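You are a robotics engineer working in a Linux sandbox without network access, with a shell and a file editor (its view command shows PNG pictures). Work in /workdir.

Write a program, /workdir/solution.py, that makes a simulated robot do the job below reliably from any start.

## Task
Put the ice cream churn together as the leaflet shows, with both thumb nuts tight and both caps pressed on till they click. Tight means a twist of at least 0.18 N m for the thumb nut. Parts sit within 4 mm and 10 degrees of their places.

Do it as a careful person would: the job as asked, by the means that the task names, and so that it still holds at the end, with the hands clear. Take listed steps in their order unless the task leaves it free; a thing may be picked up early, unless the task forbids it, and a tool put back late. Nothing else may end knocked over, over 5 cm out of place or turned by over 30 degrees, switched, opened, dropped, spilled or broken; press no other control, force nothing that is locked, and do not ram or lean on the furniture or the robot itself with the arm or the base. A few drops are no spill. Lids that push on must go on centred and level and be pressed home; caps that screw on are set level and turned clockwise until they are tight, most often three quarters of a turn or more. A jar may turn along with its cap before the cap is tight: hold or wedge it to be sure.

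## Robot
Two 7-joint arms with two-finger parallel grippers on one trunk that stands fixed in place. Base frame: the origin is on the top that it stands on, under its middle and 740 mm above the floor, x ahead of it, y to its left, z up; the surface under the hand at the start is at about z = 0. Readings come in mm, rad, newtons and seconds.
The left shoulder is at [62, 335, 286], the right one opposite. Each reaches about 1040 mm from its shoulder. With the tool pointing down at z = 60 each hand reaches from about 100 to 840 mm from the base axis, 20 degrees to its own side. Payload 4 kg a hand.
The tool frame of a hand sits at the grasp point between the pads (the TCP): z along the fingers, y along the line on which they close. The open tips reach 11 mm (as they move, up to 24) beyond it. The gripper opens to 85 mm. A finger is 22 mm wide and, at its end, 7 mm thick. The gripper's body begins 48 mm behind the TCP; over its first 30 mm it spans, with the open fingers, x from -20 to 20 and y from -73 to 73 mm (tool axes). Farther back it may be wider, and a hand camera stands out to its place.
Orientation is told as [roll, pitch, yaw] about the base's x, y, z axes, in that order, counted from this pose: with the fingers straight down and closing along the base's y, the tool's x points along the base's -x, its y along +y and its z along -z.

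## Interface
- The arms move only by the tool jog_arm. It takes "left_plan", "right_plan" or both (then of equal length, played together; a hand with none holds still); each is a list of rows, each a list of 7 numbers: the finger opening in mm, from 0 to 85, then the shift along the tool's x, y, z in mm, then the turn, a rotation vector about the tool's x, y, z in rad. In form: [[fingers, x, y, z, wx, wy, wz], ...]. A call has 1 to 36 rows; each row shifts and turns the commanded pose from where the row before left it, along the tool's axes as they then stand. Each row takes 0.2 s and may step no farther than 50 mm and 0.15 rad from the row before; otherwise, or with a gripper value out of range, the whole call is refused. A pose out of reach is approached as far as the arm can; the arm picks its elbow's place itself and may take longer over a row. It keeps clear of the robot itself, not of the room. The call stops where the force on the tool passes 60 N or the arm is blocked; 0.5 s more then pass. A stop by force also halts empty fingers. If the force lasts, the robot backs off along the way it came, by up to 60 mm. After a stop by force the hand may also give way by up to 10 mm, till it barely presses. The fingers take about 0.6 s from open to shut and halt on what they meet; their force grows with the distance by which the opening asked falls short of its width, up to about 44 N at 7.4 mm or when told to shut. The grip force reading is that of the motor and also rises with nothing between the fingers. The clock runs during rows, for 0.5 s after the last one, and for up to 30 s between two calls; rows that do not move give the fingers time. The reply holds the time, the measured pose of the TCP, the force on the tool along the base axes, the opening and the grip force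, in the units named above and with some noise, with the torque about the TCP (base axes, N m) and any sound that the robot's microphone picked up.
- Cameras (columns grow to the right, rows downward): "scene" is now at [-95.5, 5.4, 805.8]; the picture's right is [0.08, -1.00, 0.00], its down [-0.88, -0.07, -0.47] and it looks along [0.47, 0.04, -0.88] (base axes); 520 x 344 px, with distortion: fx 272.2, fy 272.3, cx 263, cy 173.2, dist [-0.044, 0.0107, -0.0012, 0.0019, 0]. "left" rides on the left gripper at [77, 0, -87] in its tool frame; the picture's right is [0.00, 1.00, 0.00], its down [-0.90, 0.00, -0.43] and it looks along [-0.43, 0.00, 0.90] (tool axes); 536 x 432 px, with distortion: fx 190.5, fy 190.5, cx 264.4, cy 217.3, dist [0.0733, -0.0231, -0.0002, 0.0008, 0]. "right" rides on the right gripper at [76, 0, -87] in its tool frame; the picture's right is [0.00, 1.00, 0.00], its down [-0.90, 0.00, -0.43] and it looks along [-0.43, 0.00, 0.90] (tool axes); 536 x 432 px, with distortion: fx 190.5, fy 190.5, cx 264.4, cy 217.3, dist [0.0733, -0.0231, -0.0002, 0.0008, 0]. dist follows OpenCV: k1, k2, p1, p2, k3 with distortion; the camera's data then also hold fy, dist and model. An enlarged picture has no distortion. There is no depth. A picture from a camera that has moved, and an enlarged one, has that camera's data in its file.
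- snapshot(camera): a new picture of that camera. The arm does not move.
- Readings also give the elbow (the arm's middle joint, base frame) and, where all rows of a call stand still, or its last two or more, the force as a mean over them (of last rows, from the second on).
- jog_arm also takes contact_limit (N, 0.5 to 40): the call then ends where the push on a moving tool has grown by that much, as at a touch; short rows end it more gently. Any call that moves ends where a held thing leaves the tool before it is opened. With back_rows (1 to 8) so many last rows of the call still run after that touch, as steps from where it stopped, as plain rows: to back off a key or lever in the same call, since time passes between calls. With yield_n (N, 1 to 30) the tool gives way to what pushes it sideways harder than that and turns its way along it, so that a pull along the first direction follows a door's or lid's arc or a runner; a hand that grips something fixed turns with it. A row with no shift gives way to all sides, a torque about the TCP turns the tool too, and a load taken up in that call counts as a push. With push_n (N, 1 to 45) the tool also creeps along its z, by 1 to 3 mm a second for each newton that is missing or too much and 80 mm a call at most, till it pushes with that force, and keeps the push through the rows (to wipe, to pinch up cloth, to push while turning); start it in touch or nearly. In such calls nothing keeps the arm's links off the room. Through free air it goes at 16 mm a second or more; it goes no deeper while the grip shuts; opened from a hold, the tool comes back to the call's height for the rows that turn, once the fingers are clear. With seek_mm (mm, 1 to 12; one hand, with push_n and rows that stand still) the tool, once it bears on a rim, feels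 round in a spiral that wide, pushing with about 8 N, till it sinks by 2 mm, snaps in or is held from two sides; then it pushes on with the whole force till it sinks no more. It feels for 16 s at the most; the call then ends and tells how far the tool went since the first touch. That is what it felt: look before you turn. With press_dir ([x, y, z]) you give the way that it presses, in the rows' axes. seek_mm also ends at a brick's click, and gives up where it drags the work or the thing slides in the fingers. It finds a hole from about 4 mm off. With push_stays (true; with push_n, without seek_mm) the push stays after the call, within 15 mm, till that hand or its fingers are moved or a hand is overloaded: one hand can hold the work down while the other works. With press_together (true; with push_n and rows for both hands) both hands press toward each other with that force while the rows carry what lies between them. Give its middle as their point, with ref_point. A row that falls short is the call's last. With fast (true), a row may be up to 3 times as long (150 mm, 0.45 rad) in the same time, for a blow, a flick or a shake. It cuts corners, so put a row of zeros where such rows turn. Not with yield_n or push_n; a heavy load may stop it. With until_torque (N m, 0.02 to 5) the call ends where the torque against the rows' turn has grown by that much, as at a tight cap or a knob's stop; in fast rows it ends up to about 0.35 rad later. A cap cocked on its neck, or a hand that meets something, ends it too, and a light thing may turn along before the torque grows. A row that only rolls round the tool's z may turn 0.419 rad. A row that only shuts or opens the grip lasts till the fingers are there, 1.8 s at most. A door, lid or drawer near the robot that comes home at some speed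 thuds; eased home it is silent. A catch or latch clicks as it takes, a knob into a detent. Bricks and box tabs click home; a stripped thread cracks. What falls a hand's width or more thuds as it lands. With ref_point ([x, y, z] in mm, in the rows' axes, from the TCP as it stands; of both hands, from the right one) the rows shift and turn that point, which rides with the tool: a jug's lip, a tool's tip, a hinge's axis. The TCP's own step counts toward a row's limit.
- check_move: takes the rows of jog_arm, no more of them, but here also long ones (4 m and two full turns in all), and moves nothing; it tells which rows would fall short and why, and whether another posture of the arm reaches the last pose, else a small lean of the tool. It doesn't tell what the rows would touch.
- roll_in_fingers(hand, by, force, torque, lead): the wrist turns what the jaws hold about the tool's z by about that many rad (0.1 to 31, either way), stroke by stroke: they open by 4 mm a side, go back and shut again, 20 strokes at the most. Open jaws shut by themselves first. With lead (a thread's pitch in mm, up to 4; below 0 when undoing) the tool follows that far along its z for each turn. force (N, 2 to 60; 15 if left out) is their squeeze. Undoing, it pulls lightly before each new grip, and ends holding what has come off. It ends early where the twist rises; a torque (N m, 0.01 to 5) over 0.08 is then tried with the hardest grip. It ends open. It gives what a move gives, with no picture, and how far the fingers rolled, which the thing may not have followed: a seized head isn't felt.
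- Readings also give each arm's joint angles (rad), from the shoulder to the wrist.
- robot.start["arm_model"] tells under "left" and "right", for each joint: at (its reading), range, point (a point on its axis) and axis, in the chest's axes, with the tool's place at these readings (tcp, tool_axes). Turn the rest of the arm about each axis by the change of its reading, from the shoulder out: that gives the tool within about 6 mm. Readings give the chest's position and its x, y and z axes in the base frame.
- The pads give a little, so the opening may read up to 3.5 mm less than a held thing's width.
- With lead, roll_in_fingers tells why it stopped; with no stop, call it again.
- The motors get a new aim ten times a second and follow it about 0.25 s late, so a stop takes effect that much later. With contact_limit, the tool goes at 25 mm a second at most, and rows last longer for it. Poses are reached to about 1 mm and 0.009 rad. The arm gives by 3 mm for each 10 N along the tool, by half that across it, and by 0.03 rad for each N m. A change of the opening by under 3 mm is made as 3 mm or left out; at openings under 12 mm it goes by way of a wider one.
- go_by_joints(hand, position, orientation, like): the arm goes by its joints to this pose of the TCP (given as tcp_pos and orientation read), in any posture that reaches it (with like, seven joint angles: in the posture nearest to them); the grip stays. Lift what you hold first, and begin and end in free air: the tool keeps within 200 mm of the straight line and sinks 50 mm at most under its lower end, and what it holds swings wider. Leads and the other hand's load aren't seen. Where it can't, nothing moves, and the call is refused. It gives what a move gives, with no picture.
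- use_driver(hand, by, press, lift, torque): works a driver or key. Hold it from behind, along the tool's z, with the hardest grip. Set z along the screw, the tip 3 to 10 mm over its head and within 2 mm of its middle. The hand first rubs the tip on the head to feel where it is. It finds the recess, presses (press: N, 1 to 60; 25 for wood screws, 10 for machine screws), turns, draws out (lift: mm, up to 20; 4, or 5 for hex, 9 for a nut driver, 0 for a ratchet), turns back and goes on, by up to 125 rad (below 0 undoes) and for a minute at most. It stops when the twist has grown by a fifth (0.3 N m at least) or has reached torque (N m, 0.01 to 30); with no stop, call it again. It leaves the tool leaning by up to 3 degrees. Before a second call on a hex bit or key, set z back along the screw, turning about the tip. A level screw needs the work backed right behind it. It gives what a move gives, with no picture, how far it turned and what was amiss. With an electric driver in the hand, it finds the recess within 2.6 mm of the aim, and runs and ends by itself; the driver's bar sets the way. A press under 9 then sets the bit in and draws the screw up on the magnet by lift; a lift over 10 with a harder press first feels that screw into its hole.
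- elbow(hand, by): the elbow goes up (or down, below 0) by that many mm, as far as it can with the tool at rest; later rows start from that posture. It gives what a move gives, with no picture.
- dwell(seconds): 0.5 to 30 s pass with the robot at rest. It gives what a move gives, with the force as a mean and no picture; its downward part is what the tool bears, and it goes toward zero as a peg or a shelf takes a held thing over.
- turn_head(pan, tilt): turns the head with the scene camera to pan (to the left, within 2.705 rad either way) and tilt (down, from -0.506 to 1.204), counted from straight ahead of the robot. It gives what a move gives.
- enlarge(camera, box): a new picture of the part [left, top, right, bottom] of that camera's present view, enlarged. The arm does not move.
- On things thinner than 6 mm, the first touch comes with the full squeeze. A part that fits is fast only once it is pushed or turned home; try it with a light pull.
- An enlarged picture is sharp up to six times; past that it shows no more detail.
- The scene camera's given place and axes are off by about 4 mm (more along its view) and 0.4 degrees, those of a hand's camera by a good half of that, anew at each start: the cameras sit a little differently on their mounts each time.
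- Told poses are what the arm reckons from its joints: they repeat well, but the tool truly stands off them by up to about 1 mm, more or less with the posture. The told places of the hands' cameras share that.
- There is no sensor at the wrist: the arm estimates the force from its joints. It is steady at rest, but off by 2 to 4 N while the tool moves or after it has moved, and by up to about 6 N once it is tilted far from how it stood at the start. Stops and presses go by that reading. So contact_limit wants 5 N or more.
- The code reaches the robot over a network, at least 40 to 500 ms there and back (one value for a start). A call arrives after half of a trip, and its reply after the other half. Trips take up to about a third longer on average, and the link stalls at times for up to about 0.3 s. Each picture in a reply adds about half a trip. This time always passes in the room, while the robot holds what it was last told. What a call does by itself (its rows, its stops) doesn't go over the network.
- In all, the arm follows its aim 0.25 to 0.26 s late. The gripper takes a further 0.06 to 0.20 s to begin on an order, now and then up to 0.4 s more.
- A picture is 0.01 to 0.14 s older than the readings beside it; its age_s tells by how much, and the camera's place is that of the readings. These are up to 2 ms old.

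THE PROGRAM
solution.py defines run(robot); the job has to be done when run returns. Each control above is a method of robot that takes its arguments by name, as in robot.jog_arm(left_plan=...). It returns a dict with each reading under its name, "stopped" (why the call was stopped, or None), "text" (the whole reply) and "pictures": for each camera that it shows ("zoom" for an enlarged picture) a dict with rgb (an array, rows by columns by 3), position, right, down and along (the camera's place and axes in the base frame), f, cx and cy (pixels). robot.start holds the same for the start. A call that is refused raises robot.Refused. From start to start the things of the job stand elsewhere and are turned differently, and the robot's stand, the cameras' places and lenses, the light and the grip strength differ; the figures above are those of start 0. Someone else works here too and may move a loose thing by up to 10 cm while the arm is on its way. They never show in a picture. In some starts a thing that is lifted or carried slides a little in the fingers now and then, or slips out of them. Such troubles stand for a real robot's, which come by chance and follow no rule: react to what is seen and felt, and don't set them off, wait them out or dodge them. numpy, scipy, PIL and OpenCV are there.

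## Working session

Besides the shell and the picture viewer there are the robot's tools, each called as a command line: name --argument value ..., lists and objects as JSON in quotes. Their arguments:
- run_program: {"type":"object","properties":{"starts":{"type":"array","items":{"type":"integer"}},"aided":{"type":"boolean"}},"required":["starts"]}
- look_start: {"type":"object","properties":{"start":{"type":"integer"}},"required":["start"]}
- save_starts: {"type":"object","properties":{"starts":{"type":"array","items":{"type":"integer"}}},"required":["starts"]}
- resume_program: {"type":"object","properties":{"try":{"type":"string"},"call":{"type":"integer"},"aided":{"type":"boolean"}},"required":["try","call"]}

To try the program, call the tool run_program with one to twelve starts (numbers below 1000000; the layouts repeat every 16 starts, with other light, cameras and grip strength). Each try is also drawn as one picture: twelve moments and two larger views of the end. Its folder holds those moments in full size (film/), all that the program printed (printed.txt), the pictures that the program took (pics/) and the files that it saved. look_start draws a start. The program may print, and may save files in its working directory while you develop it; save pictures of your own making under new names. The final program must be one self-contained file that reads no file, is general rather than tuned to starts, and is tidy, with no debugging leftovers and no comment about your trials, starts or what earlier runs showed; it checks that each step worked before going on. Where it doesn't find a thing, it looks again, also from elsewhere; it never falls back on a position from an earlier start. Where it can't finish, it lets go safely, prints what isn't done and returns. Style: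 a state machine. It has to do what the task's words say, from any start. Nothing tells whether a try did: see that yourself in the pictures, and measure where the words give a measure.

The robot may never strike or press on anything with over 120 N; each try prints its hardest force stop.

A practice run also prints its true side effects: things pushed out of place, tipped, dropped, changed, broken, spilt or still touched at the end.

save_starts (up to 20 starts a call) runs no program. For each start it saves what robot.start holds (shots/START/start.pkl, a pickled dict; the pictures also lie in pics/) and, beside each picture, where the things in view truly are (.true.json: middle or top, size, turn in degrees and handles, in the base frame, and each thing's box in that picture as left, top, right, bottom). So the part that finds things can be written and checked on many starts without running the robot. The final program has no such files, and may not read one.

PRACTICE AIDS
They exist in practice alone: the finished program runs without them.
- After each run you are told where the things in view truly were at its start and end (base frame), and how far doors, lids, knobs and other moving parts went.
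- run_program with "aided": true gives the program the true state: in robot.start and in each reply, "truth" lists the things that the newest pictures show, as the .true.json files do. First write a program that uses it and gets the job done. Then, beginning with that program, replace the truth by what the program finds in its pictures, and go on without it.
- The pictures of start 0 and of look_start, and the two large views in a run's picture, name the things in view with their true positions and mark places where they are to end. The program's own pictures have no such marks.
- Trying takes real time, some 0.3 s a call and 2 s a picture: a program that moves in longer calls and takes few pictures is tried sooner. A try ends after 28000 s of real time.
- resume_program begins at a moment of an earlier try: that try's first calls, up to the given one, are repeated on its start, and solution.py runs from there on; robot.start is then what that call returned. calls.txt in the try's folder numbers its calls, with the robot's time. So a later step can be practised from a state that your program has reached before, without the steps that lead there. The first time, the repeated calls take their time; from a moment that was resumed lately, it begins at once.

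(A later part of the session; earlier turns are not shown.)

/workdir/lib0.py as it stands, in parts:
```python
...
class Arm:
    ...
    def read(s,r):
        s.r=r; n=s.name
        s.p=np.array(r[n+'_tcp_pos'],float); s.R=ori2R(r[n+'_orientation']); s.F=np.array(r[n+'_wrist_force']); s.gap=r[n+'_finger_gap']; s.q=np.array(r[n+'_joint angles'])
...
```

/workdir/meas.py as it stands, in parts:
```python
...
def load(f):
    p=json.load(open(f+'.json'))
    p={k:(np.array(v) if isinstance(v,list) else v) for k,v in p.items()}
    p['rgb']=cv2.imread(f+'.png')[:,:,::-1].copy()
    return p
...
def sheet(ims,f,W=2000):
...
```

```bash
mkdir -p /workdir/src; cd /workdir/src; cat > a_geom.py <<'E'
"""Put the ice cream churn together as its leaflet shows.

Lengths are in mm and angles in rad. Poses are 4 x 4 matrices. A part's own frame has its origin
in the middle of its underside, z up, and x along its long side.
"""
import cv2
import numpy as np
from scipy.spatial.transform import Rotation

UP = np.array([0.0, 0.0, 1.0])
TOOL_DOWN = np.diag([-1.0, 1.0, -1.0, 1.0])


# ---------------------------------------------------------------------------------- poses

def pose(shift=(0, 0, 0), turn=(0, 0, 0)):
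    matrix = np.eye(4)
    matrix[:3, :3] = cv2.Rodrigues(np.array(turn, float))[0]
    matrix[:3, 3] = shift
    return matrix


def upright(x, y, z=0.0, yaw=0.0):
    return pose((x, y, z), (0, 0, yaw))


def inverse(matrix):
    result = np.eye(4)
    result[:3, :3] = matrix[:3, :3].T
    result[:3, 3] = -matrix[:3, :3].T @ matrix[:3, 3]
    return result


def apply(matrix, points):
    return np.asarray(points, float) @ matrix[:3, :3].T + matrix[:3, 3]


def shifted(matrix, shift):
    result = matrix.copy()
    result[:3, 3] += shift
    return result


def raised(matrix, height):
    return shifted(matrix, UP * height)


def at_height(matrix, z):
    return raised(matrix, z - matrix[2, 3])


def turn_of(matrix):
    return Rotation.from_matrix(matrix[:3, :3]).as_rotvec()


def yaw_of(matrix):
    return np.arctan2(matrix[1, 0], matrix[0, 0])


def lean_of(matrix):
    return np.arccos(min(1.0, abs(matrix[2, 2])))


def wrap(angle, period=2 * np.pi):
    return (angle + period / 2) % period - period / 2


def apart(a, b):
    """The level distance between two poses."""
    return np.linalg.norm(a[:2, 3] - b[:2, 3])


def heading(angle):
    return np.array([np.cos(angle), np.sin(angle), 0.0])


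def tool_pose(point, facing, lean=0.0):
    """Fingers down at the point, the camera on the side `facing`, leaning away from the camera."""
    return upright(*point, facing + np.pi) @ TOOL_DOWN @ pose(turn=(0, lean, 0))


E
cat > b_shapes.py <<'E'
# ---------------------------------------------------------------------------------- shapes

class Shape:
    """The edges that a camera can see on a thing, and the convex solids that hide them."""

    def __init__(self):
        self.points, self.tangents, self.flanks, self.solids = [], [], [], []

    def ring(self, radius, z, at=(0, 0), span=(0, 2 * np.pi), step=1.2):
        count = int(np.clip(radius * (span[1] - span[0]) / step, 10, 90))
        angle = span[0] + (np.arange(count) + 0.5) * (span[1] - span[0]) / count
        cos, sin = np.cos(angle), np.sin(angle)
        self.points.append(np.c_[at[0] + radius * cos, at[1] + radius * sin, np.full(count, z)])
        self.tangents.append(np.c_[-sin, cos, np.zeros(count)])
        return self

    def line(self, start, end, step=1.2):
        start, end = np.array(start, float), np.array(end, float)
        length = np.linalg.norm(end - start)
        count = int(np.clip(length / step, 3, 24))
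        self.points.append(start + np.outer((np.arange(count) + 1) / (count + 1), end - start))
        self.tangents.append(np.tile((end - start) / length, (count, 1)))
        return self

    def oblong(self, half_x, half_y, z, at=(0, 0), step=1.2):
        corners = [(at[0] + i * half_x, at[1] + j * half_y, z)
                   for i, j in ((-1, -1), (1, -1), (1, 1), (-1, 1))]
        for start, end in zip(corners, corners[1:] + corners[:1]):
            self.line(start, end, step)
        return self

    def uprights(self, half_x, half_y, low, high, at=(0, 0)):
        for i, j in ((-1, -1), (1, -1), (1, 1), (-1, 1)):
            x, y = at[0] + i * half_x, at[1] + j * half_y
            self.line((x, y, low), (x, y, high), 3.0)
        return self

    def box(self, low, high):
        self.solids.append((np.r_[np.eye(3), -np.eye(3)], np.r_[high, np.negative(low)]))
        return self

    def prism(self, corners, low, high):
        corners = np.array(corners, float)
        sides = np.roll(corners, -1, 0) - corners
        normals = np.c_[sides[:, 1], -sides[:, 0]] / np.linalg.norm(sides, axis=1)[:, None]
        self.solids.append((np.r_[np.c_[normals, np.zeros(len(corners))], [UP, -UP]],
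                            np.r_[(normals * corners).sum(1), high, -low]))
        return self

    def turned(self, profile, at=(0, 0), flanks=True):
        """A round body with a convex profile of (radius, z), from the bottom up."""
        angle = np.arange(32) * np.pi / 16
        normals, offsets = [[UP, -UP]], [[profile[-1][1], -profile[0][1]]]
        for (r0, z0), (r1, z1) in zip(profile, profile[1:]):
            slope = (r0 - r1) / (z1 - z0)
            normal = np.c_[np.cos(angle), np.sin(angle), np.full(32, slope)] / np.hypot(1, slope)
            rim = np.c_[at[0] + r0 * np.cos(angle), at[1] + r0 * np.sin(angle), np.full(32, z0)]
            normals.append(normal)
            offsets.append((normal * rim).sum(1))
            if flanks and z1 - z0 > 3:
                self.flanks.append((np.array(at, float), r0, z0, r1, z1))
        self.solids.append((np.concatenate(normals), np.concatenate(offsets)))
        return self

    def outline(self, eye, screens=()):
        """Points and tangents of the edges seen from the eye; screens are (shape, pose) in the way."""
        contour = Shape()
        for at, r0, z0, r1, z1 in self.flanks:
            offset = eye[:2] - at
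            reach = (r0 + (r1 - r0) * (eye[2] - z0) / (z1 - z0)) / max(np.linalg.norm(offset), 1e-6)
            if abs(reach) < 0.6:
                for sign in (-1, 1):
                    way = heading(np.arctan2(offset[1], offset[0]) + sign * np.arccos(reach))[:2]
                    contour.line((*(at + r0 * way), z0), (*(at + r1 * way), z1), 2.0)
        points = np.concatenate(self.points + contour.points)
        tangents = np.concatenate(self.tangents + contour.tangents)
        seen = ~self.hides(points, eye, -0.2)
        for shape, place in screens:
            back = inverse(place)
            seen &= ~shape.hides(apply(back, points), apply(back, eye), 0.6)
        return points[seen], tangents[seen]

    def hides(self, points, eye, margin):
        """Which of the lines from the points to the eye pass through one of the solids."""
        hidden = np.zeros(len(points), bool)
        for normals, offsets in self.solids:
            room = offsets + margin - points @ normals.T
            rate = (eye - points) @ normals.T
            crossing = room / np.where(np.abs(rate) < 1e-9, 1e-9, rate)
            leave = np.where(rate > -1e-9, crossing, 1.0).min(1)
            enter = np.where(rate <= -1e-9, crossing, 0.0).max(1)
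            hidden |= np.maximum(enter, 0.0) < np.minimum(leave, 1.0)
        return hidden


STUD_OFFSET, STUD_TOP, EAR_TOP, TUB_RIM, TUB_FLOOR = 100.0, 162.0, 136.0, 122.0, 12.0
BLADE_OFFSET, BLADE_TOP, BAR_TOP, SHAFT_TOP = 32.0, 79.5, 34.0, 166.0
SOCKET_TOP, PIN_OFFSET, PIN_TOP, CRANK_TOP = 27.0, 68.0, 74.0, 14.0


def tub_shape():
    shape = Shape()
    for sign in (-1, 1):
        at = (sign * STUD_OFFSET, 0)
        shape.oblong(13, 15, EAR_TOP, at).ring(2.0, STUD_TOP, at)
        shape.turned([(3, EAR_TOP), (3, STUD_TOP - 1.5), (2, STUD_TOP)], at)
        shape.box((at[0] - 13, -15, TUB_RIM), (at[0] + 13, 15, EAR_TOP))
    return shape


def can_shape():
    shape = Shape().ring(47.5, 106).ring(50, 106)
    return shape.turned([(50, 0), (50, 106)], flanks=False)


def socket_shape():
    return Shape().ring(5.5, SOCKET_TOP).ring(10.3, SOCKET_TOP)


def dasher_shape():
    shape = Shape().oblong(2.7, 1.2, SHAFT_TOP, step=0.5).oblong(4, 2.5, SHAFT_TOP - 3.6, step=0.8)
    shape.uprights(4, 2.5, 139, SHAFT_TOP - 3.6).box((-4, -2.5, 138), (4, 2.5, SHAFT_TOP - 3.6))
    shape.turned([(5, BAR_TOP), (5, 136)])
    shape.oblong(44, 6, BAR_TOP, step=2.5).box((-44, -6, BAR_TOP - 8), (44, 6, BAR_TOP))
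    for sign in (-1, 1):
        x = sign * BLADE_OFFSET
        shape.oblong(3.7, 0.7, BLADE_TOP, (x, 0), 0.8).oblong(5, 2, BLADE_TOP - 4, (x, 0))
        shape.box((x - 5, -2, BAR_TOP), (x + 5, 2, BLADE_TOP - 4))
    return shape


def scraper_shape():
    shape = Shape().oblong(5.4, 2.4, 57, step=0.6).oblong(11, 6, 57).oblong(11, 6, 0, step=3)
    return shape.uprights(10.7, 5.7, 0, 57).box((-10.7, -5.7, 0), (10.7, 5.7, 57))


def lid_shape():
    shape = Shape().ring(6.2, 25, step=0.7).ring(14.3, 25).ring(52, 8, step=5)
    return shape.turned([(15, 8), (15, 25)], flanks=False)


def bridge_shape():
    shape = Shape().ring(6.2, 10)
    for sign in (-1, 1):
        at = (sign * STUD_OFFSET, 0)
        shape.ring(3.9, 10, at).ring(12.5, 10, at, (-sign * np.pi / 2, np.pi - sign * np.pi / 2), 2.5)
        for side in (-1, 1):
            shape.line((0, side * 21, 10), (at[0], side * 12.5, 10), 5)
    return shape.prism([(-112, -11), (0, -21), (112, -11), (112, 11), (0, 21), (-112, 11)], 0, 10)


def collar_shape():
    shape = Shape().ring(5.6, 8, step=0.7).ring(12.3, 8).ring(13, 7.3).ring(13, 0.7)
    return shape.turned([(13, 0), (13, 7.3), (12.3, 8)])


def nut_shape():
    shape = Shape().ring(3.4, 16, step=0.5).ring(12.2, 16).ring(13.2, 15.2).ring(13.2, 0.8)
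    return shape.turned([(13.2, 0), (13.2, 15.2), (12.2, 16)])


def crank_shape():
    shape = Shape().oblong(4.25, 2.75, CRANK_TOP, step=0.6)
    shape.ring(13, CRANK_TOP, span=(np.pi / 2, 1.5 * np.pi))
    shape.ring(9, CRANK_TOP, (PIN_OFFSET, 0), (-np.pi / 2, np.pi / 2))
    for side in (-1, 1):
        shape.line((0, side * 13, CRANK_TOP), (PIN_OFFSET, side * 9, CRANK_TOP), 3)
    shape.ring(1.5, PIN_TOP, (PIN_OFFSET, 0))
    shape.turned([(4, CRANK_TOP), (4, PIN_TOP - 4), (1.5, PIN_TOP)], (PIN_OFFSET, 0))
    return shape.prism([(-13, -13), (77, -9), (77, 9), (-13, 13)], 0, CRANK_TOP)


def grip_shape():
    shape = Shape().ring(4.6, 50, step=0.6).ring(10.5, 50)
    return shape.turned([(10.5, 0), (13, 8), (14, 25), (13, 42), (10.5, 50)])


def shaft_cap_shape():
    shape = Shape().ring(8.3, 18).ring(11, 10).ring(11, 0)
    return shape.turned([(11, 0), (11, 10), (10.4, 15), (8.3, 18)])


def grip_cap_shape():
    shape = Shape().ring(6, 16, step=0.8).ring(8, 9).ring(8, 0)
    return shape.turned([(8, 0), (8, 9), (7.5, 13), (6, 16)])


def fingertip(gap):
    """How far the finger tips reach beyond the TCP at this opening."""
    return np.sqrt(57.15 ** 2 - (gap / 2 - 4.9) ** 2) - 32.6


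def gripper_shape(gap):
    shape, tip = Shape(), fingertip(gap)
    for sign in (-1, 1):
        for inner, outer, half, low, high in ((0.6, 7, 11, tip - 37.5, tip),
                                              (7, 16, 8, tip - 45, tip - 6),
                                              (1, 36, 18, -90, tip - 39)):
            sides = sorted((sign * (gap / 2 + inner), sign * (gap / 2 + outer)))
            shape.box((-half, sides[0], low), (half, sides[1], high))
    return shape.box((-20, -45, -100), (20, 45, -48))


E
cat > c_fit.py <<'E'
# ---------------------------------------------------------------------------------- pictures

class View:
    """A picture with its camera's pose. For a hand's camera, `tool` is the pose of that hand."""

    def __init__(self, picture, tool=None, gap=None, correction=None):
        self.rgb = picture["rgb"]
        self.focal = np.array([picture["f"], picture.get("fy", picture["f"])])
        self.centre = np.array([picture["cx"], picture["cy"]])
        self.distortion = picture.get("dist")
        self.told = np.eye(4)
        self.told[:3] = np.c_[picture["right"], picture["down"], picture["along"], picture["position"]]
        self.told[:3, :3] = Rotation.from_matrix(self.told[:3, :3]).as_matrix()
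        self.camera = self.told if correction is None else self.told @ correction
        self.tool, self.gap = tool, gap
        self.blurred = {}

    def pixels(self, points):
        """Where points, given in the camera's frame, lie in the picture."""
        depth = np.maximum(points[..., 2], 1e-3)
        x, y = points[..., 0] / depth, points[..., 1] / depth
        if self.distortion is not None:
            k1, k2, p1, p2, k3 = self.distortion
            r2 = np.minimum(x * x + y * y, 3.2)
            scale = 1 + r2 * (k1 + r2 * (k2 + r2 * k3))
            x, y = (x * scale + 2 * p1 * x * y + p2 * (r2 + 2 * x * x),
                    y * scale + p1 * (r2 + 2 * y * y) + 2 * p2 * x * y)
        return np.stack([x, y], -1) * self.focal + self.centre

    def project(self, points):
        return self.pixels(apply(inverse(self.camera), points))

    def covers(self, pixels, border=2):
        height, width = self.rgb.shape[:2]
        return ((pixels[..., 0] > border) & (pixels[..., 0] < width - 1 - border)
                & (pixels[..., 1] > border) & (pixels[..., 1] < height - 1 - border))

    def scale(self, point):
        """Pixels for each mm at the point."""
        return self.focal[0] / max(apply(inverse(self.camera), point)[2], 1.0)

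    def colours(self, pixels, blur):
        """Lab colours at the pixels, in the picture blurred by so many pixels."""
        blur = round(blur, 1)
        if blur not in self.blurred:
            lab = cv2.cvtColor(self.rgb.astype(np.float32) / 255, cv2.COLOR_RGB2LAB)
            self.blurred[blur] = cv2.GaussianBlur(lab, (0, 0), blur)
        return sample(self.blurred[blur], pixels)


def sample(image, pixels):
    flat = pixels.reshape(-1, 2).astype(np.float32)
    grid = np.zeros((-(-len(flat) // 1024) * 1024, 2), np.float32)
    grid[:len(flat)] = flat
    values = cv2.remap(image, grid.reshape(-1, 1024, 2), None, cv2.INTER_LINEAR,
                       borderMode=cv2.BORDER_REPLICATE)
    return values.reshape(len(grid), -1)[:len(flat)].reshape(*pixels.shape[:-1], -1)


class Edges:
    """The edges of a shape that one view should show, with their normals in its picture."""

    def __init__(self, shape, place, view, screens=(), camera=None):
        camera = view.camera if camera is None else camera
        back = inverse(place)
        screens = [(other, back @ where) for other, where in screens]
        if view.tool is not None:
            screens.append((gripper_shape(view.gap), back @ view.tool))
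        points, tangents = shape.outline(apply(back, camera[:3, 3]), screens)
        into_camera = inverse(camera) @ place
        pixels = view.pixels(apply(into_camera, points))
        along = view.pixels(apply(into_camera, points + 0.1 * tangents)) - pixels
        length = np.linalg.norm(along, axis=1)
        self.scale = view.focal[0] / max(np.median(apply(into_camera, points)[:, 2]), 1) if len(points) else 1.0
        keep = view.covers(pixels, 4) & (length > 0.02 * self.scale)
        self.view, self.points, self.pixels = view, points[keep], pixels[keep]
        self.along = along[keep] / length[keep, None]
        self.normals = self.along[:, ::-1] * (1, -1)

    def support(self, pixels, blur):
        """How well the picture shows these edges at each of several placings, from 0 to 1."""
        def contrast(way):
            step = way * max(1.0, blur)
            return np.linalg.norm(self.view.colours(pixels + step, blur)
                                  - self.view.colours(pixels - step, blur), axis=-1)
        across = np.maximum(contrast(self.normals) - contrast(self.along), 0)
        return (across / (across + 5)).sum(-1)

    def offsets(self, reach):
        """For each point, how many pixels away the nearest clear edge lies, and how clear it is."""
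        steps = np.arange(-np.ceil(reach) - 2, np.ceil(reach) + 2.1, 0.5)
        across = self.pixels[:, None] + steps[None, :, None] * self.normals[:, None]
        profile = sum(self.view.colours(across + k * self.along[:, None], 0.9) for k in (-1.5, 0, 1.5)) / 3
        slope = np.linalg.norm(profile[:, 4:] - profile[:, :-4], axis=-1)
        before, middle, after = slope[:, :-2], slope[:, 1:-1], slope[:, 2:]
        clarity = middle ** 2 / (middle ** 2 + 9)
        steps = steps[3:-3]
        merit = (middle >= before) * (middle > after) * clarity * np.exp(-0.5 * (steps / (0.7 * reach)) ** 2)
        rows, best = np.arange(len(merit)), merit.argmax(1)
        before, middle, after = before[rows, best], middle[rows, best], after[rows, best]
        fine = 0.25 * (before - after) / np.minimum(before - 2 * middle + after, -1e-6)
        return steps[best] + np.clip(fine, -0.3, 0.3), clarity[rows, best] * (merit[rows, best] > 0)


def adjust(shape, views, model, spread, screens=(), reaches=(5, 3.5, 2.5, 2, 1.5, 1.5), start=None):
    """Fit the parameters of model(parameters, view) -> (place, camera) to the edges in the views.

    `spread` is the likely size of each parameter. Returns them and the share of edges confirmed.
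    """
    spread = np.asarray(spread, float)
    values = np.zeros(len(spread)) if start is None else np.array(start, float)
    share = 0.0
    for reach in reaches:
        matrix, vector = np.diag(spread ** -2), -values / spread ** 2
        confirmed = expected = 0.0
        for view in views:
            place, camera = model(values, view)
            edges = Edges(shape, place, view, screens, camera)
            if len(edges.points) < 6:
                continue
            offsets, clarity = edges.offsets(reach)
            rates = []
            for nudge in np.diag(spread * 1e-2):
                place, camera = model(values + nudge, view)
                moved = view.pixels(apply(inverse(camera) @ place, edges.points))
                rates.append(((moved - edges.pixels) * edges.normals).sum(1) / nudge.sum())
            rates = np.array(rates).T
            weights = 0.5 * clarity / (1 + (offsets / (0.5 * reach)) ** 2)
            matrix = matrix + rates.T @ (rates * weights[:, None])
            vector = vector + rates.T @ (weights * offsets)
            confirmed += (clarity * (np.abs(offsets) < 1.2)).sum()
            expected += len(offsets)
        values = values + np.linalg.solve(matrix, vector)
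        share = confirmed / max(expected, 20)
    return values, share


def scan(shape, views, place, candidates, step, screens=()):
    """The best of candidate poses that lie about `step` mm apart around `place`."""
    total = np.zeros(len(candidates))
    for view in views:
        edges = Edges(shape, place, view, screens)
        if len(edges.points) < 6:
            continue
        blur = float(np.clip(0.5 * step * edges.scale, 0.9, 6))
        for first in range(0, len(candidates), 500):
            into_camera = inverse(view.camera) @ candidates[first:first + 500]
            points = edges.points @ into_camera[:, :3, :3].transpose(0, 2, 1) + into_camera[:, None, :3, 3]
            total[first:first + 500] += edges.support(view.pixels(points), blur)
    return candidates[total.argmax()]


def spaced(extent, step):
    return np.arange(-int(extent / step), int(extent / step) + 1) * step


def level_search(shape, views, place, extent, swing=0.0, screens=()):
    """Search for the shape within `extent` mm and `swing` rad of a pose, keeping its height."""
    size = np.sqrt((np.concatenate(shape.points)[:, :2] ** 2).sum(1).mean())
    step = max(extent / 8, 0.4)
    while True:
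        turns = [place @ upright(0, 0, 0, yaw) for yaw in spaced(swing, step / size)]
        candidates = np.array([shifted(turn, (x, y, 0)) for turn in turns
                               for x in spaced(extent, step) for y in spaced(extent, step)])
        place = scan(shape, views, place, candidates, step, screens)
        if step <= 0.4:
            return place
        extent, swing, step = 1.6 * step, min(swing, 1.6 * step / size), max(step / 2.5, 0.4)


def settle_on_edges(shape, views, place, spread, screens=(), pivot=(0, 0, 0)):
    """Refine a pose. `spread` tells how far it may shift along and turn about its own axes."""
    def moved(values):
        return place @ pose(np.add(pivot, values[:3]), values[3:]) @ pose(np.negative(pivot))
    values, share = adjust(shape, views, lambda values, view: (moved(values), view.camera), spread, screens)
    return moved(values), share


E
cd ..; cat > dev.py <<'E'
import json,glob,os,pickle
import numpy as np, cv2
src=''.join(open(f).read() for f in sorted(glob.glob('/workdir/src/[a-y]_*.py')))
exec(src)
def loadpic(f):
    f=f[:-4] if f.endswith('.png') else f
    p=json.load(open(f+'.json'))
    p={k:(np.array(v) if isinstance(v,list) else v) for k,v in p.items()}
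    p['rgb']=cv2.imread(f+'.png')[:,:,::-1].copy()
    return p
def draw(shape,place,view,screens=(),k=1,im=None,col=(0,255,0)):
    if im is None: im=cv2.resize(view.rgb[:,:,::-1],None,fx=k,fy=k,interpolation=cv2.INTER_CUBIC)
    e=Edges(shape,place,view,screens)
    for u,v in e.pixels: cv2.circle(im,(int(((u+.5)*k-.5)*16),int(((v+.5)*k-.5)*16)),12,col,-1,cv2.LINE_AA,4)
    return im
from meas import sheet
np.set_printoptions(precision=3,suppress=True,linewidth=160)
E
cat > t1.py <<'E'
from dev import *
import time
R='runs/007_start0/pics/'; R6='runs/006_start0/pics/'
L=lambda n:View(loadpic(R+'%03d_zoom'%n)); L6=lambda n:View(loadpic(R6+'%03d_zoom'%n))
d=np.radians
ims=[]
for sh,pl,vs,sw in [(bridge_shape(),upright(400,272,0,d(43)),[L(6)],.05),(nut_shape(),upright(462,181),[L(9)],0),(nut_shape(),upright(462,181),[L(12)],0),
  (grip_shape(),upright(535,365),[L(16)],0),(grip_shape(),upright(535,365),[L(19)],0),(collar_shape(),upright(672,369),[L(27)],0),(crank_shape(),upright(570,159,0,d(3))@pose((-32,0,0)),[L(35)],.1),
  (grip_cap_shape(),upright(688,149),[L(42)],0),(shaft_cap_shape(),upright(617,82),[L(50)],0),(lid_shape(),upright(192,115),[L(59)],0),
  (tub_shape(),upright(414,6,0,d(114)),[L6(3)],.05),(can_shape(),upright(286,-184),[L6(24)],0),(dasher_shape(),upright(81,-152,.4,d(45)),[L6(36)],.1),(scraper_shape(),upright(156,-226,22,d(45)),[L6(43)],.1)]:
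    t=time.time()
    p=level_search(sh,vs,pl,8,sw); t1=time.time()-t
    p2,s=settle_on_edges(sh,vs,p,[2,2,2,1e-4,1e-4,.05])
    print(p[:3,3],p2[:3,3],np.degrees(yaw_of(p2)),s,t1,time.time()-t)
    ims.append(draw(sh,p2,vs[0]))
sheet(ims,'pics/m.png',2200)
E
python3 t1.py
```

```text
[396.  275.4   0. ] [396.036 275.509   0.375] 43.29054115459935 0.9777744 0.1507246494293213 0.15641045570373535
[458.4 184.4   0. ] [458.34  184.249   0.525] -0.000534995231487847 0.639377 0.01665472984313965 0.025275230407714844
[459.8 183.    0. ] [459.041 183.373   0.868] -0.0017898625817661645 0.6728531 0.019440889358520508 0.030236005783081055
[532.  368.6   0. ] [531.888 368.622   1.16 ] -0.001534378448651114 0.62056506 0.019197463989257812 0.029448747634887695
[533. 367.   0.] [532.33  367.962   1.14 ] 0.000392309927342344 0.86930126 0.01853203773498535 0.03072333335876465
[670. 371.   0.] [669.448 371.571   1.12 ] -0.00019109587828031427 0.8730297 0.028400182723999023 0.03784012794494629
[537.444 160.325   0.   ] [537.648 159.15   -1.689] 1.7589280593021066 0.78853494 0.06992363929748535 0.07732748985290527
[685.6 152.6   0. ] [685.567 152.978   0.051] -0.002695635394016185 0.58228207 0.014707803726196289 0.024812936782836914
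[614.6  86.4   0. ] [614.565  86.157  -0.579] 0.0007584916040581622 0.45728368 0.02018880844116211 0.031226634979248047
[191.6 119.2   0. ] [191.559 119.768   1.061] -0.0023671116820947096 0.72000706 0.025242328643798828 0.03165173530578613
[413.    5.4   0. ] [412.974   5.222  -0.779] 114.24579557440025 0.86113715 0.11713027954101562 0.12621140480041504
[ 283. -183.    0.] [ 283.262 -183.15    -0.31 ] 0.00082872772365717 0.4422679 0.012682437896728516 0.01877903938293457
[  83.6 -154.6    0.4] [  82.976 -153.904   -0.918] 45.03031428440427 0.82563 0.07389092445373535 0.08351778984069824
[ 156.  -227.4   22. ] [ 155.89  -226.784   18.759] 44.88418893290715 0.8507034 0.015713930130004883 0.020915746688842773
```

View /workdir/pics/m.png

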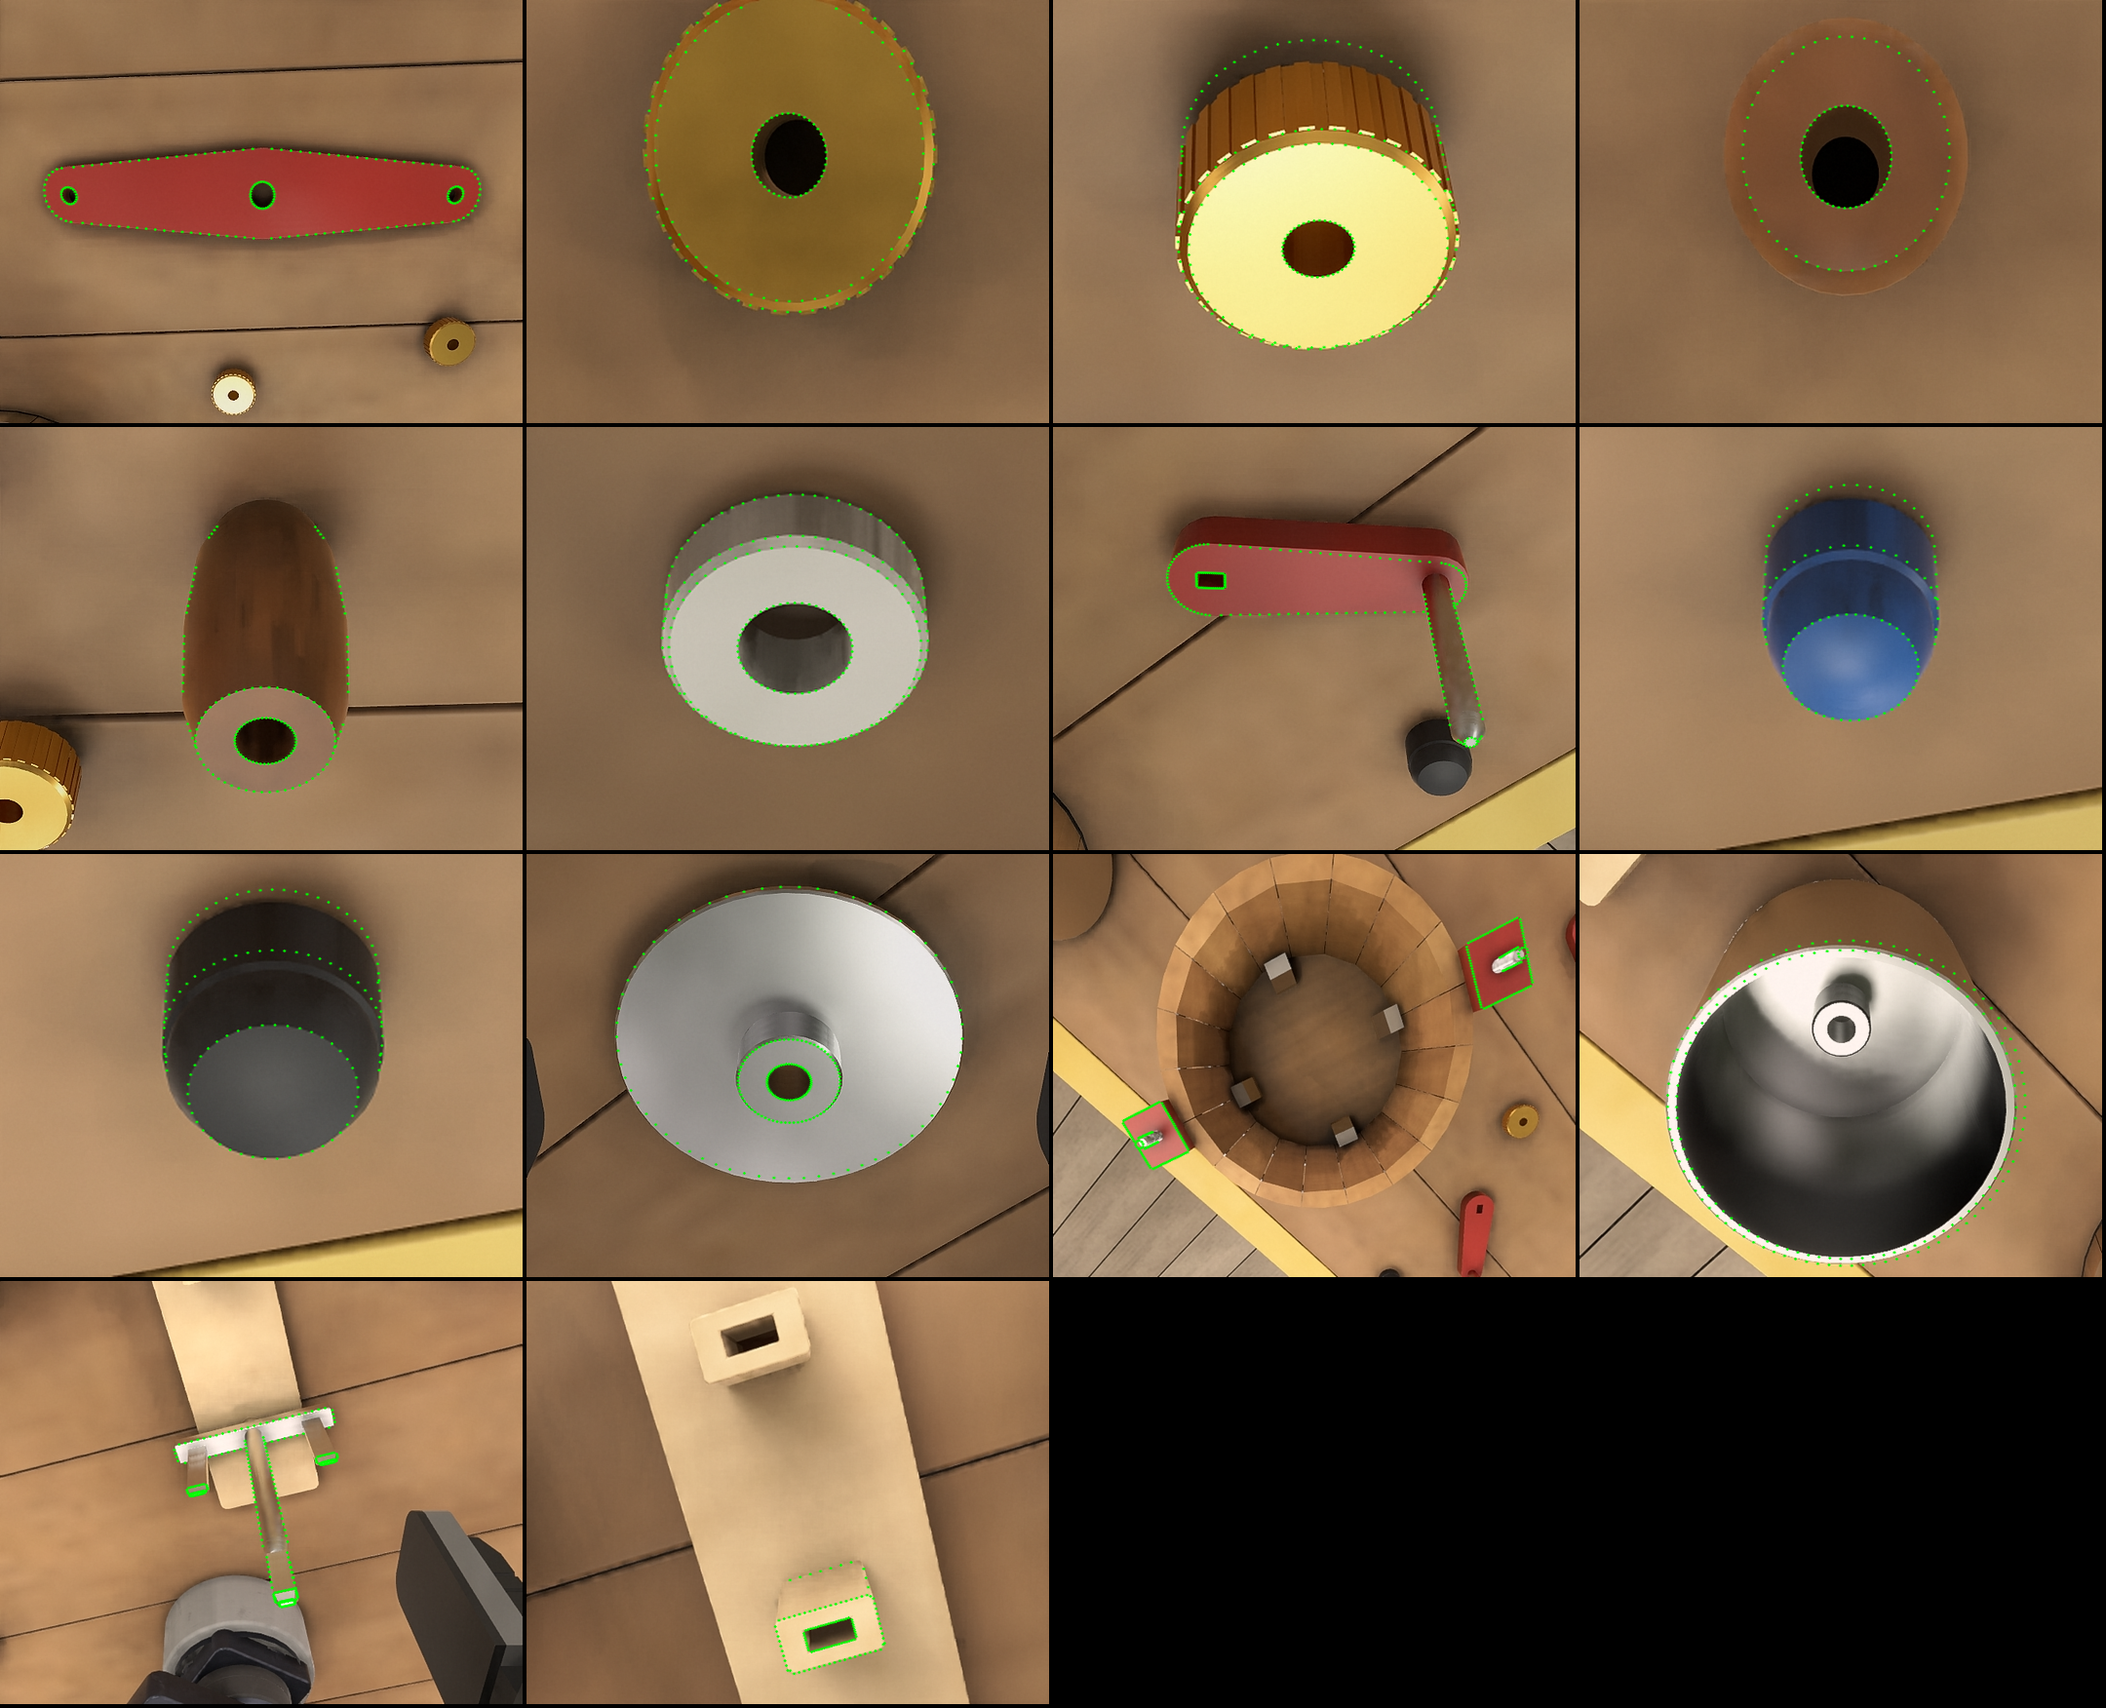

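```bash
cd /workdir/src; cat > e_hand.py <<'E'
# ---------------------------------------------------------------------------------- hands

CAMERA_OUT = 76.0
ROW_SHIFT, ROW_TURN, ROW_ROLL, ROWS_PER_CALL = 48.0, 0.145, 0.41, 36


class Trouble(Exception):
    """A step did not go as it should."""


class Hand:
    """One arm with its gripper and camera."""

    def __init__(self, robot, name, hands):
        self.robot, self.name, self.hands = robot, name, hands
        self.side = 1 if name == "left" else -1
        self.read(robot.start)
        model = robot.start["arm_model"][name]
        self.shoulder = np.add(robot.start["chest position"], model["point"][1])
        self.aim, self.opening = self.tool.copy(), 85.0
        self.correction = np.eye(4)
        self.lens = View(robot.start["pictures"][name])
        self.mount = inverse(self.tool) @ self.lens.told

    def read(self, reply):
        self.tool = np.eye(4)
        self.tool[:3, :3] = Rotation.from_euler("xyz", reply[self.name + "_orientation"]).as_matrix()
        self.tool = shifted(self.tool @ TOOL_DOWN, reply[self.name + "_tcp_pos"])
        self.gap = reply[self.name + "_finger_gap"]
        self.force = np.array(reply[self.name + "_wrist_force"])
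        self.joints = np.array(reply[self.name + "_joint angles"])

    def call(self, control, **arguments):
        reply = getattr(self.robot, control)(**arguments)
        for hand in self.hands.values():
            hand.read(reply)
        return reply

    def rows(self, poses, start=None):
        rows, last = [], self.aim if start is None else start
        for target in poses:
            step = inverse(last) @ target
            rows.append([float(value) for value in (self.opening, *step[:3, 3], *turn_of(step))])
            last = target
        return rows

    def follow(self, poses, **options):
        """Move through poses that lie at most one row apart. Returns the last reply."""
        for first in range(0, len(poses), ROWS_PER_CALL):
            part = poses[first:first + ROWS_PER_CALL]
            reply = self.call("jog_arm", **{self.name + "_plan": self.rows(part)}, **options)
            self.aim = part[-1]
            if reply["stopped"]:
                self.aim = self.tool.copy()
                break
        return reply

    def straight(self, target, start=None, step=ROW_SHIFT):
        start = self.aim if start is None else start
        shift, turn = target[:3, 3] - start[:3, 3], turn_of(inverse(start) @ target)
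        count = max(1, int(np.ceil(max(np.linalg.norm(shift) / step, np.linalg.norm(turn) / ROW_TURN))))
        return [shifted(start @ pose(turn=turn * k / count), shift * k / count) for k in range(1, count + 1)]

    def polar(self, tool):
        """Bearing and distance from the shoulder, height, the camera's side against that bearing, lean."""
        offset = tool[:2, 3] - self.shoulder[:2]
        bearing = np.arctan2(offset[1], offset[0])
        facing = np.arctan2(-tool[0, 1], tool[1, 1]) + np.pi
        lean = np.arctan2(tool[:3, 2] @ heading(facing), -tool[2, 2])
        return np.array([bearing, np.linalg.norm(offset), tool[2, 3], wrap(facing - bearing), lean])

    def from_polar(self, values):
        bearing, distance, z, twist, lean = values
        point = self.shoulder * (1, 1, 0) + distance * heading(bearing) + UP * z
        return tool_pose(point, bearing + twist, lean)

    def swing(self, target, start=None):
        """A path round the shoulder that keeps the wrist within its range."""
        first, last = self.polar(self.aim if start is None else start), self.polar(target)
        if start is None:
            wrist = -self.side * self.joints[6]
            first[3] = wrist + wrap(first[3] - wrist)
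        change = last - first
        length = np.linalg.norm([change[0] * max(first[1], last[1]), change[1], change[2]])
        turn = np.hypot(change[0] + change[3], change[4])
        if length < 0.01 and abs(change[4]) < 1e-4:
            count = np.ceil(turn / ROW_ROLL)
        else:
            count = np.ceil(max(length / (0.95 * ROW_SHIFT), turn / (0.92 * ROW_TURN)))
        return [self.from_polar(first + change * k / count) for k in range(1, int(count))] + [target]

    def set_fingers(self, opening):
        self.opening = float(opening)
        return self.follow([self.aim])

    def view(self, picture):
        return View(picture, self.tool.copy(), self.gap, self.correction)

    def snapshot(self):
        return self.view(self.robot.snapshot(camera=self.name)["pictures"][self.name])

    def close_up(self, points, margin):
        """An enlarged picture of the points with a margin in mm round them."""
        points = apply(inverse(self.tool @ self.mount @ self.correction), np.atleast_2d(points))
        pixels = self.lens.pixels(points)
        box = frame_round(self.lens, pixels, margin * self.lens.focal[0] / max(points[:, 2].min(), 50))
        return self.view(self.robot.enlarge(camera=self.name, box=box)["pictures"]["zoom"])


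def frame_round(lens, pixels, margin):
    """A box of the picture's own proportions that holds the pixels."""
    size = np.array(lens.rgb.shape[1::-1], float)
    low, high = pixels.min(0) - margin, pixels.max(0) + margin
    extent = size * np.clip(((high - low) / size).max(), 1 / 7, 1)
    corner = np.clip((low + high - extent) / 2, 0, size - extent)
    return [int(value) for value in (*corner, *(corner + extent))]


E
cd ..; cat > build.sh <<'E'
#!/bin/bash
# usage: build.sh tailfile
cd /workdir
cat src/[a-y]_*.py "$@" > solution.py
python3 -m py_compile solution.py
E
chmod +x build.sh
cat > ex.py <<'E'
import pickle
def run(robot):
    np.set_printoptions(precision=3,suppress=True,linewidth=160)
    hands={}
    for n in ('left','right'): hands[n]=Hand(robot,n,hands)
    T={}
    for t in robot.start['truth']: T.setdefault(t['name'],[]).append(t)
    tub=T['churn tub'][0]; tp=upright(*tub['centre'][:2],0,np.radians(tub['yaw']))
    data=[]
    def go(h,t):
        r=h.follow(h.swing(t))
        if r['stopped'] or np.linalg.norm(h.tool[:3,3]-t[:3,3])>2: print('BAD',r['text'])
    def park(h):
        h.follow(h.straight(at_height(h.aim,390))); go(h,tool_pose((400,h.side*400,390),h.side*0.19+h.polar(h.aim)[3].clip(-2.4,2.4)))
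    park(hands['left'])
    for n in ('right','left'):
        h=hands[n]
        b=h.polar(tp)[0]
        tw=[2.3,0.8,-0.8,-2.3]
        for k in tw:
            go(h,tool_pose((*tp[:2,3],290),b+k))
            for s in (-1,1):
                v=h.close_up(apply(tp,[(s*100,0,136),(s*100,0,162)]),26); data.append((n,'tub',v))
            print(n,k,h.joints,(inverse(h.tool)@v.told)[:3,3],turn_of(inverse(h.mount)@inverse(h.tool)@v.told))
        names=['cream can','can lid'] if n=='right' else ['bearing collar','crank arm','crank grip','thumb nut','shaft cap','grip cap','bridge bar']
        for name in names:
            t=T[name][0]; c=np.array(t['centre']); top=t['foot_top_z'][1]; size=t['size']
            b=h.polar(upright(*c))[0]
            z=max(top+70,130)
            h.follow(h.straight(at_height(h.aim,260)))
            if name=='bridge bar': z=200
            for k,(twist,out) in enumerate([(0.3,-76),(-1.5,0),(1.6,30)]):
                p=np.array([c[0],c[1],z])+heading(b+twist)*out
                if k==0: go(h,tool_pose((p[0],p[1],260),b+twist))
                go(h,tool_pose(p,b+twist))
                box=apply(upright(c[0],c[1],0,np.radians(t['yaw'])),[(i*size[0]/2,j*size[1]/2,zz) for i in (-1,1) for j in (-1,1) for zz in (0,top)])
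                data.append((n,name,h.close_up(box,3)))
        park(h)
    out=[]
    for n,name,v in data:
        out.append((n,name,dict(v.__dict__)))
    pickle.dump((T,out),open('data.pkl','wb'))
E
./build.sh ex.py
```

```text
(no output)
```

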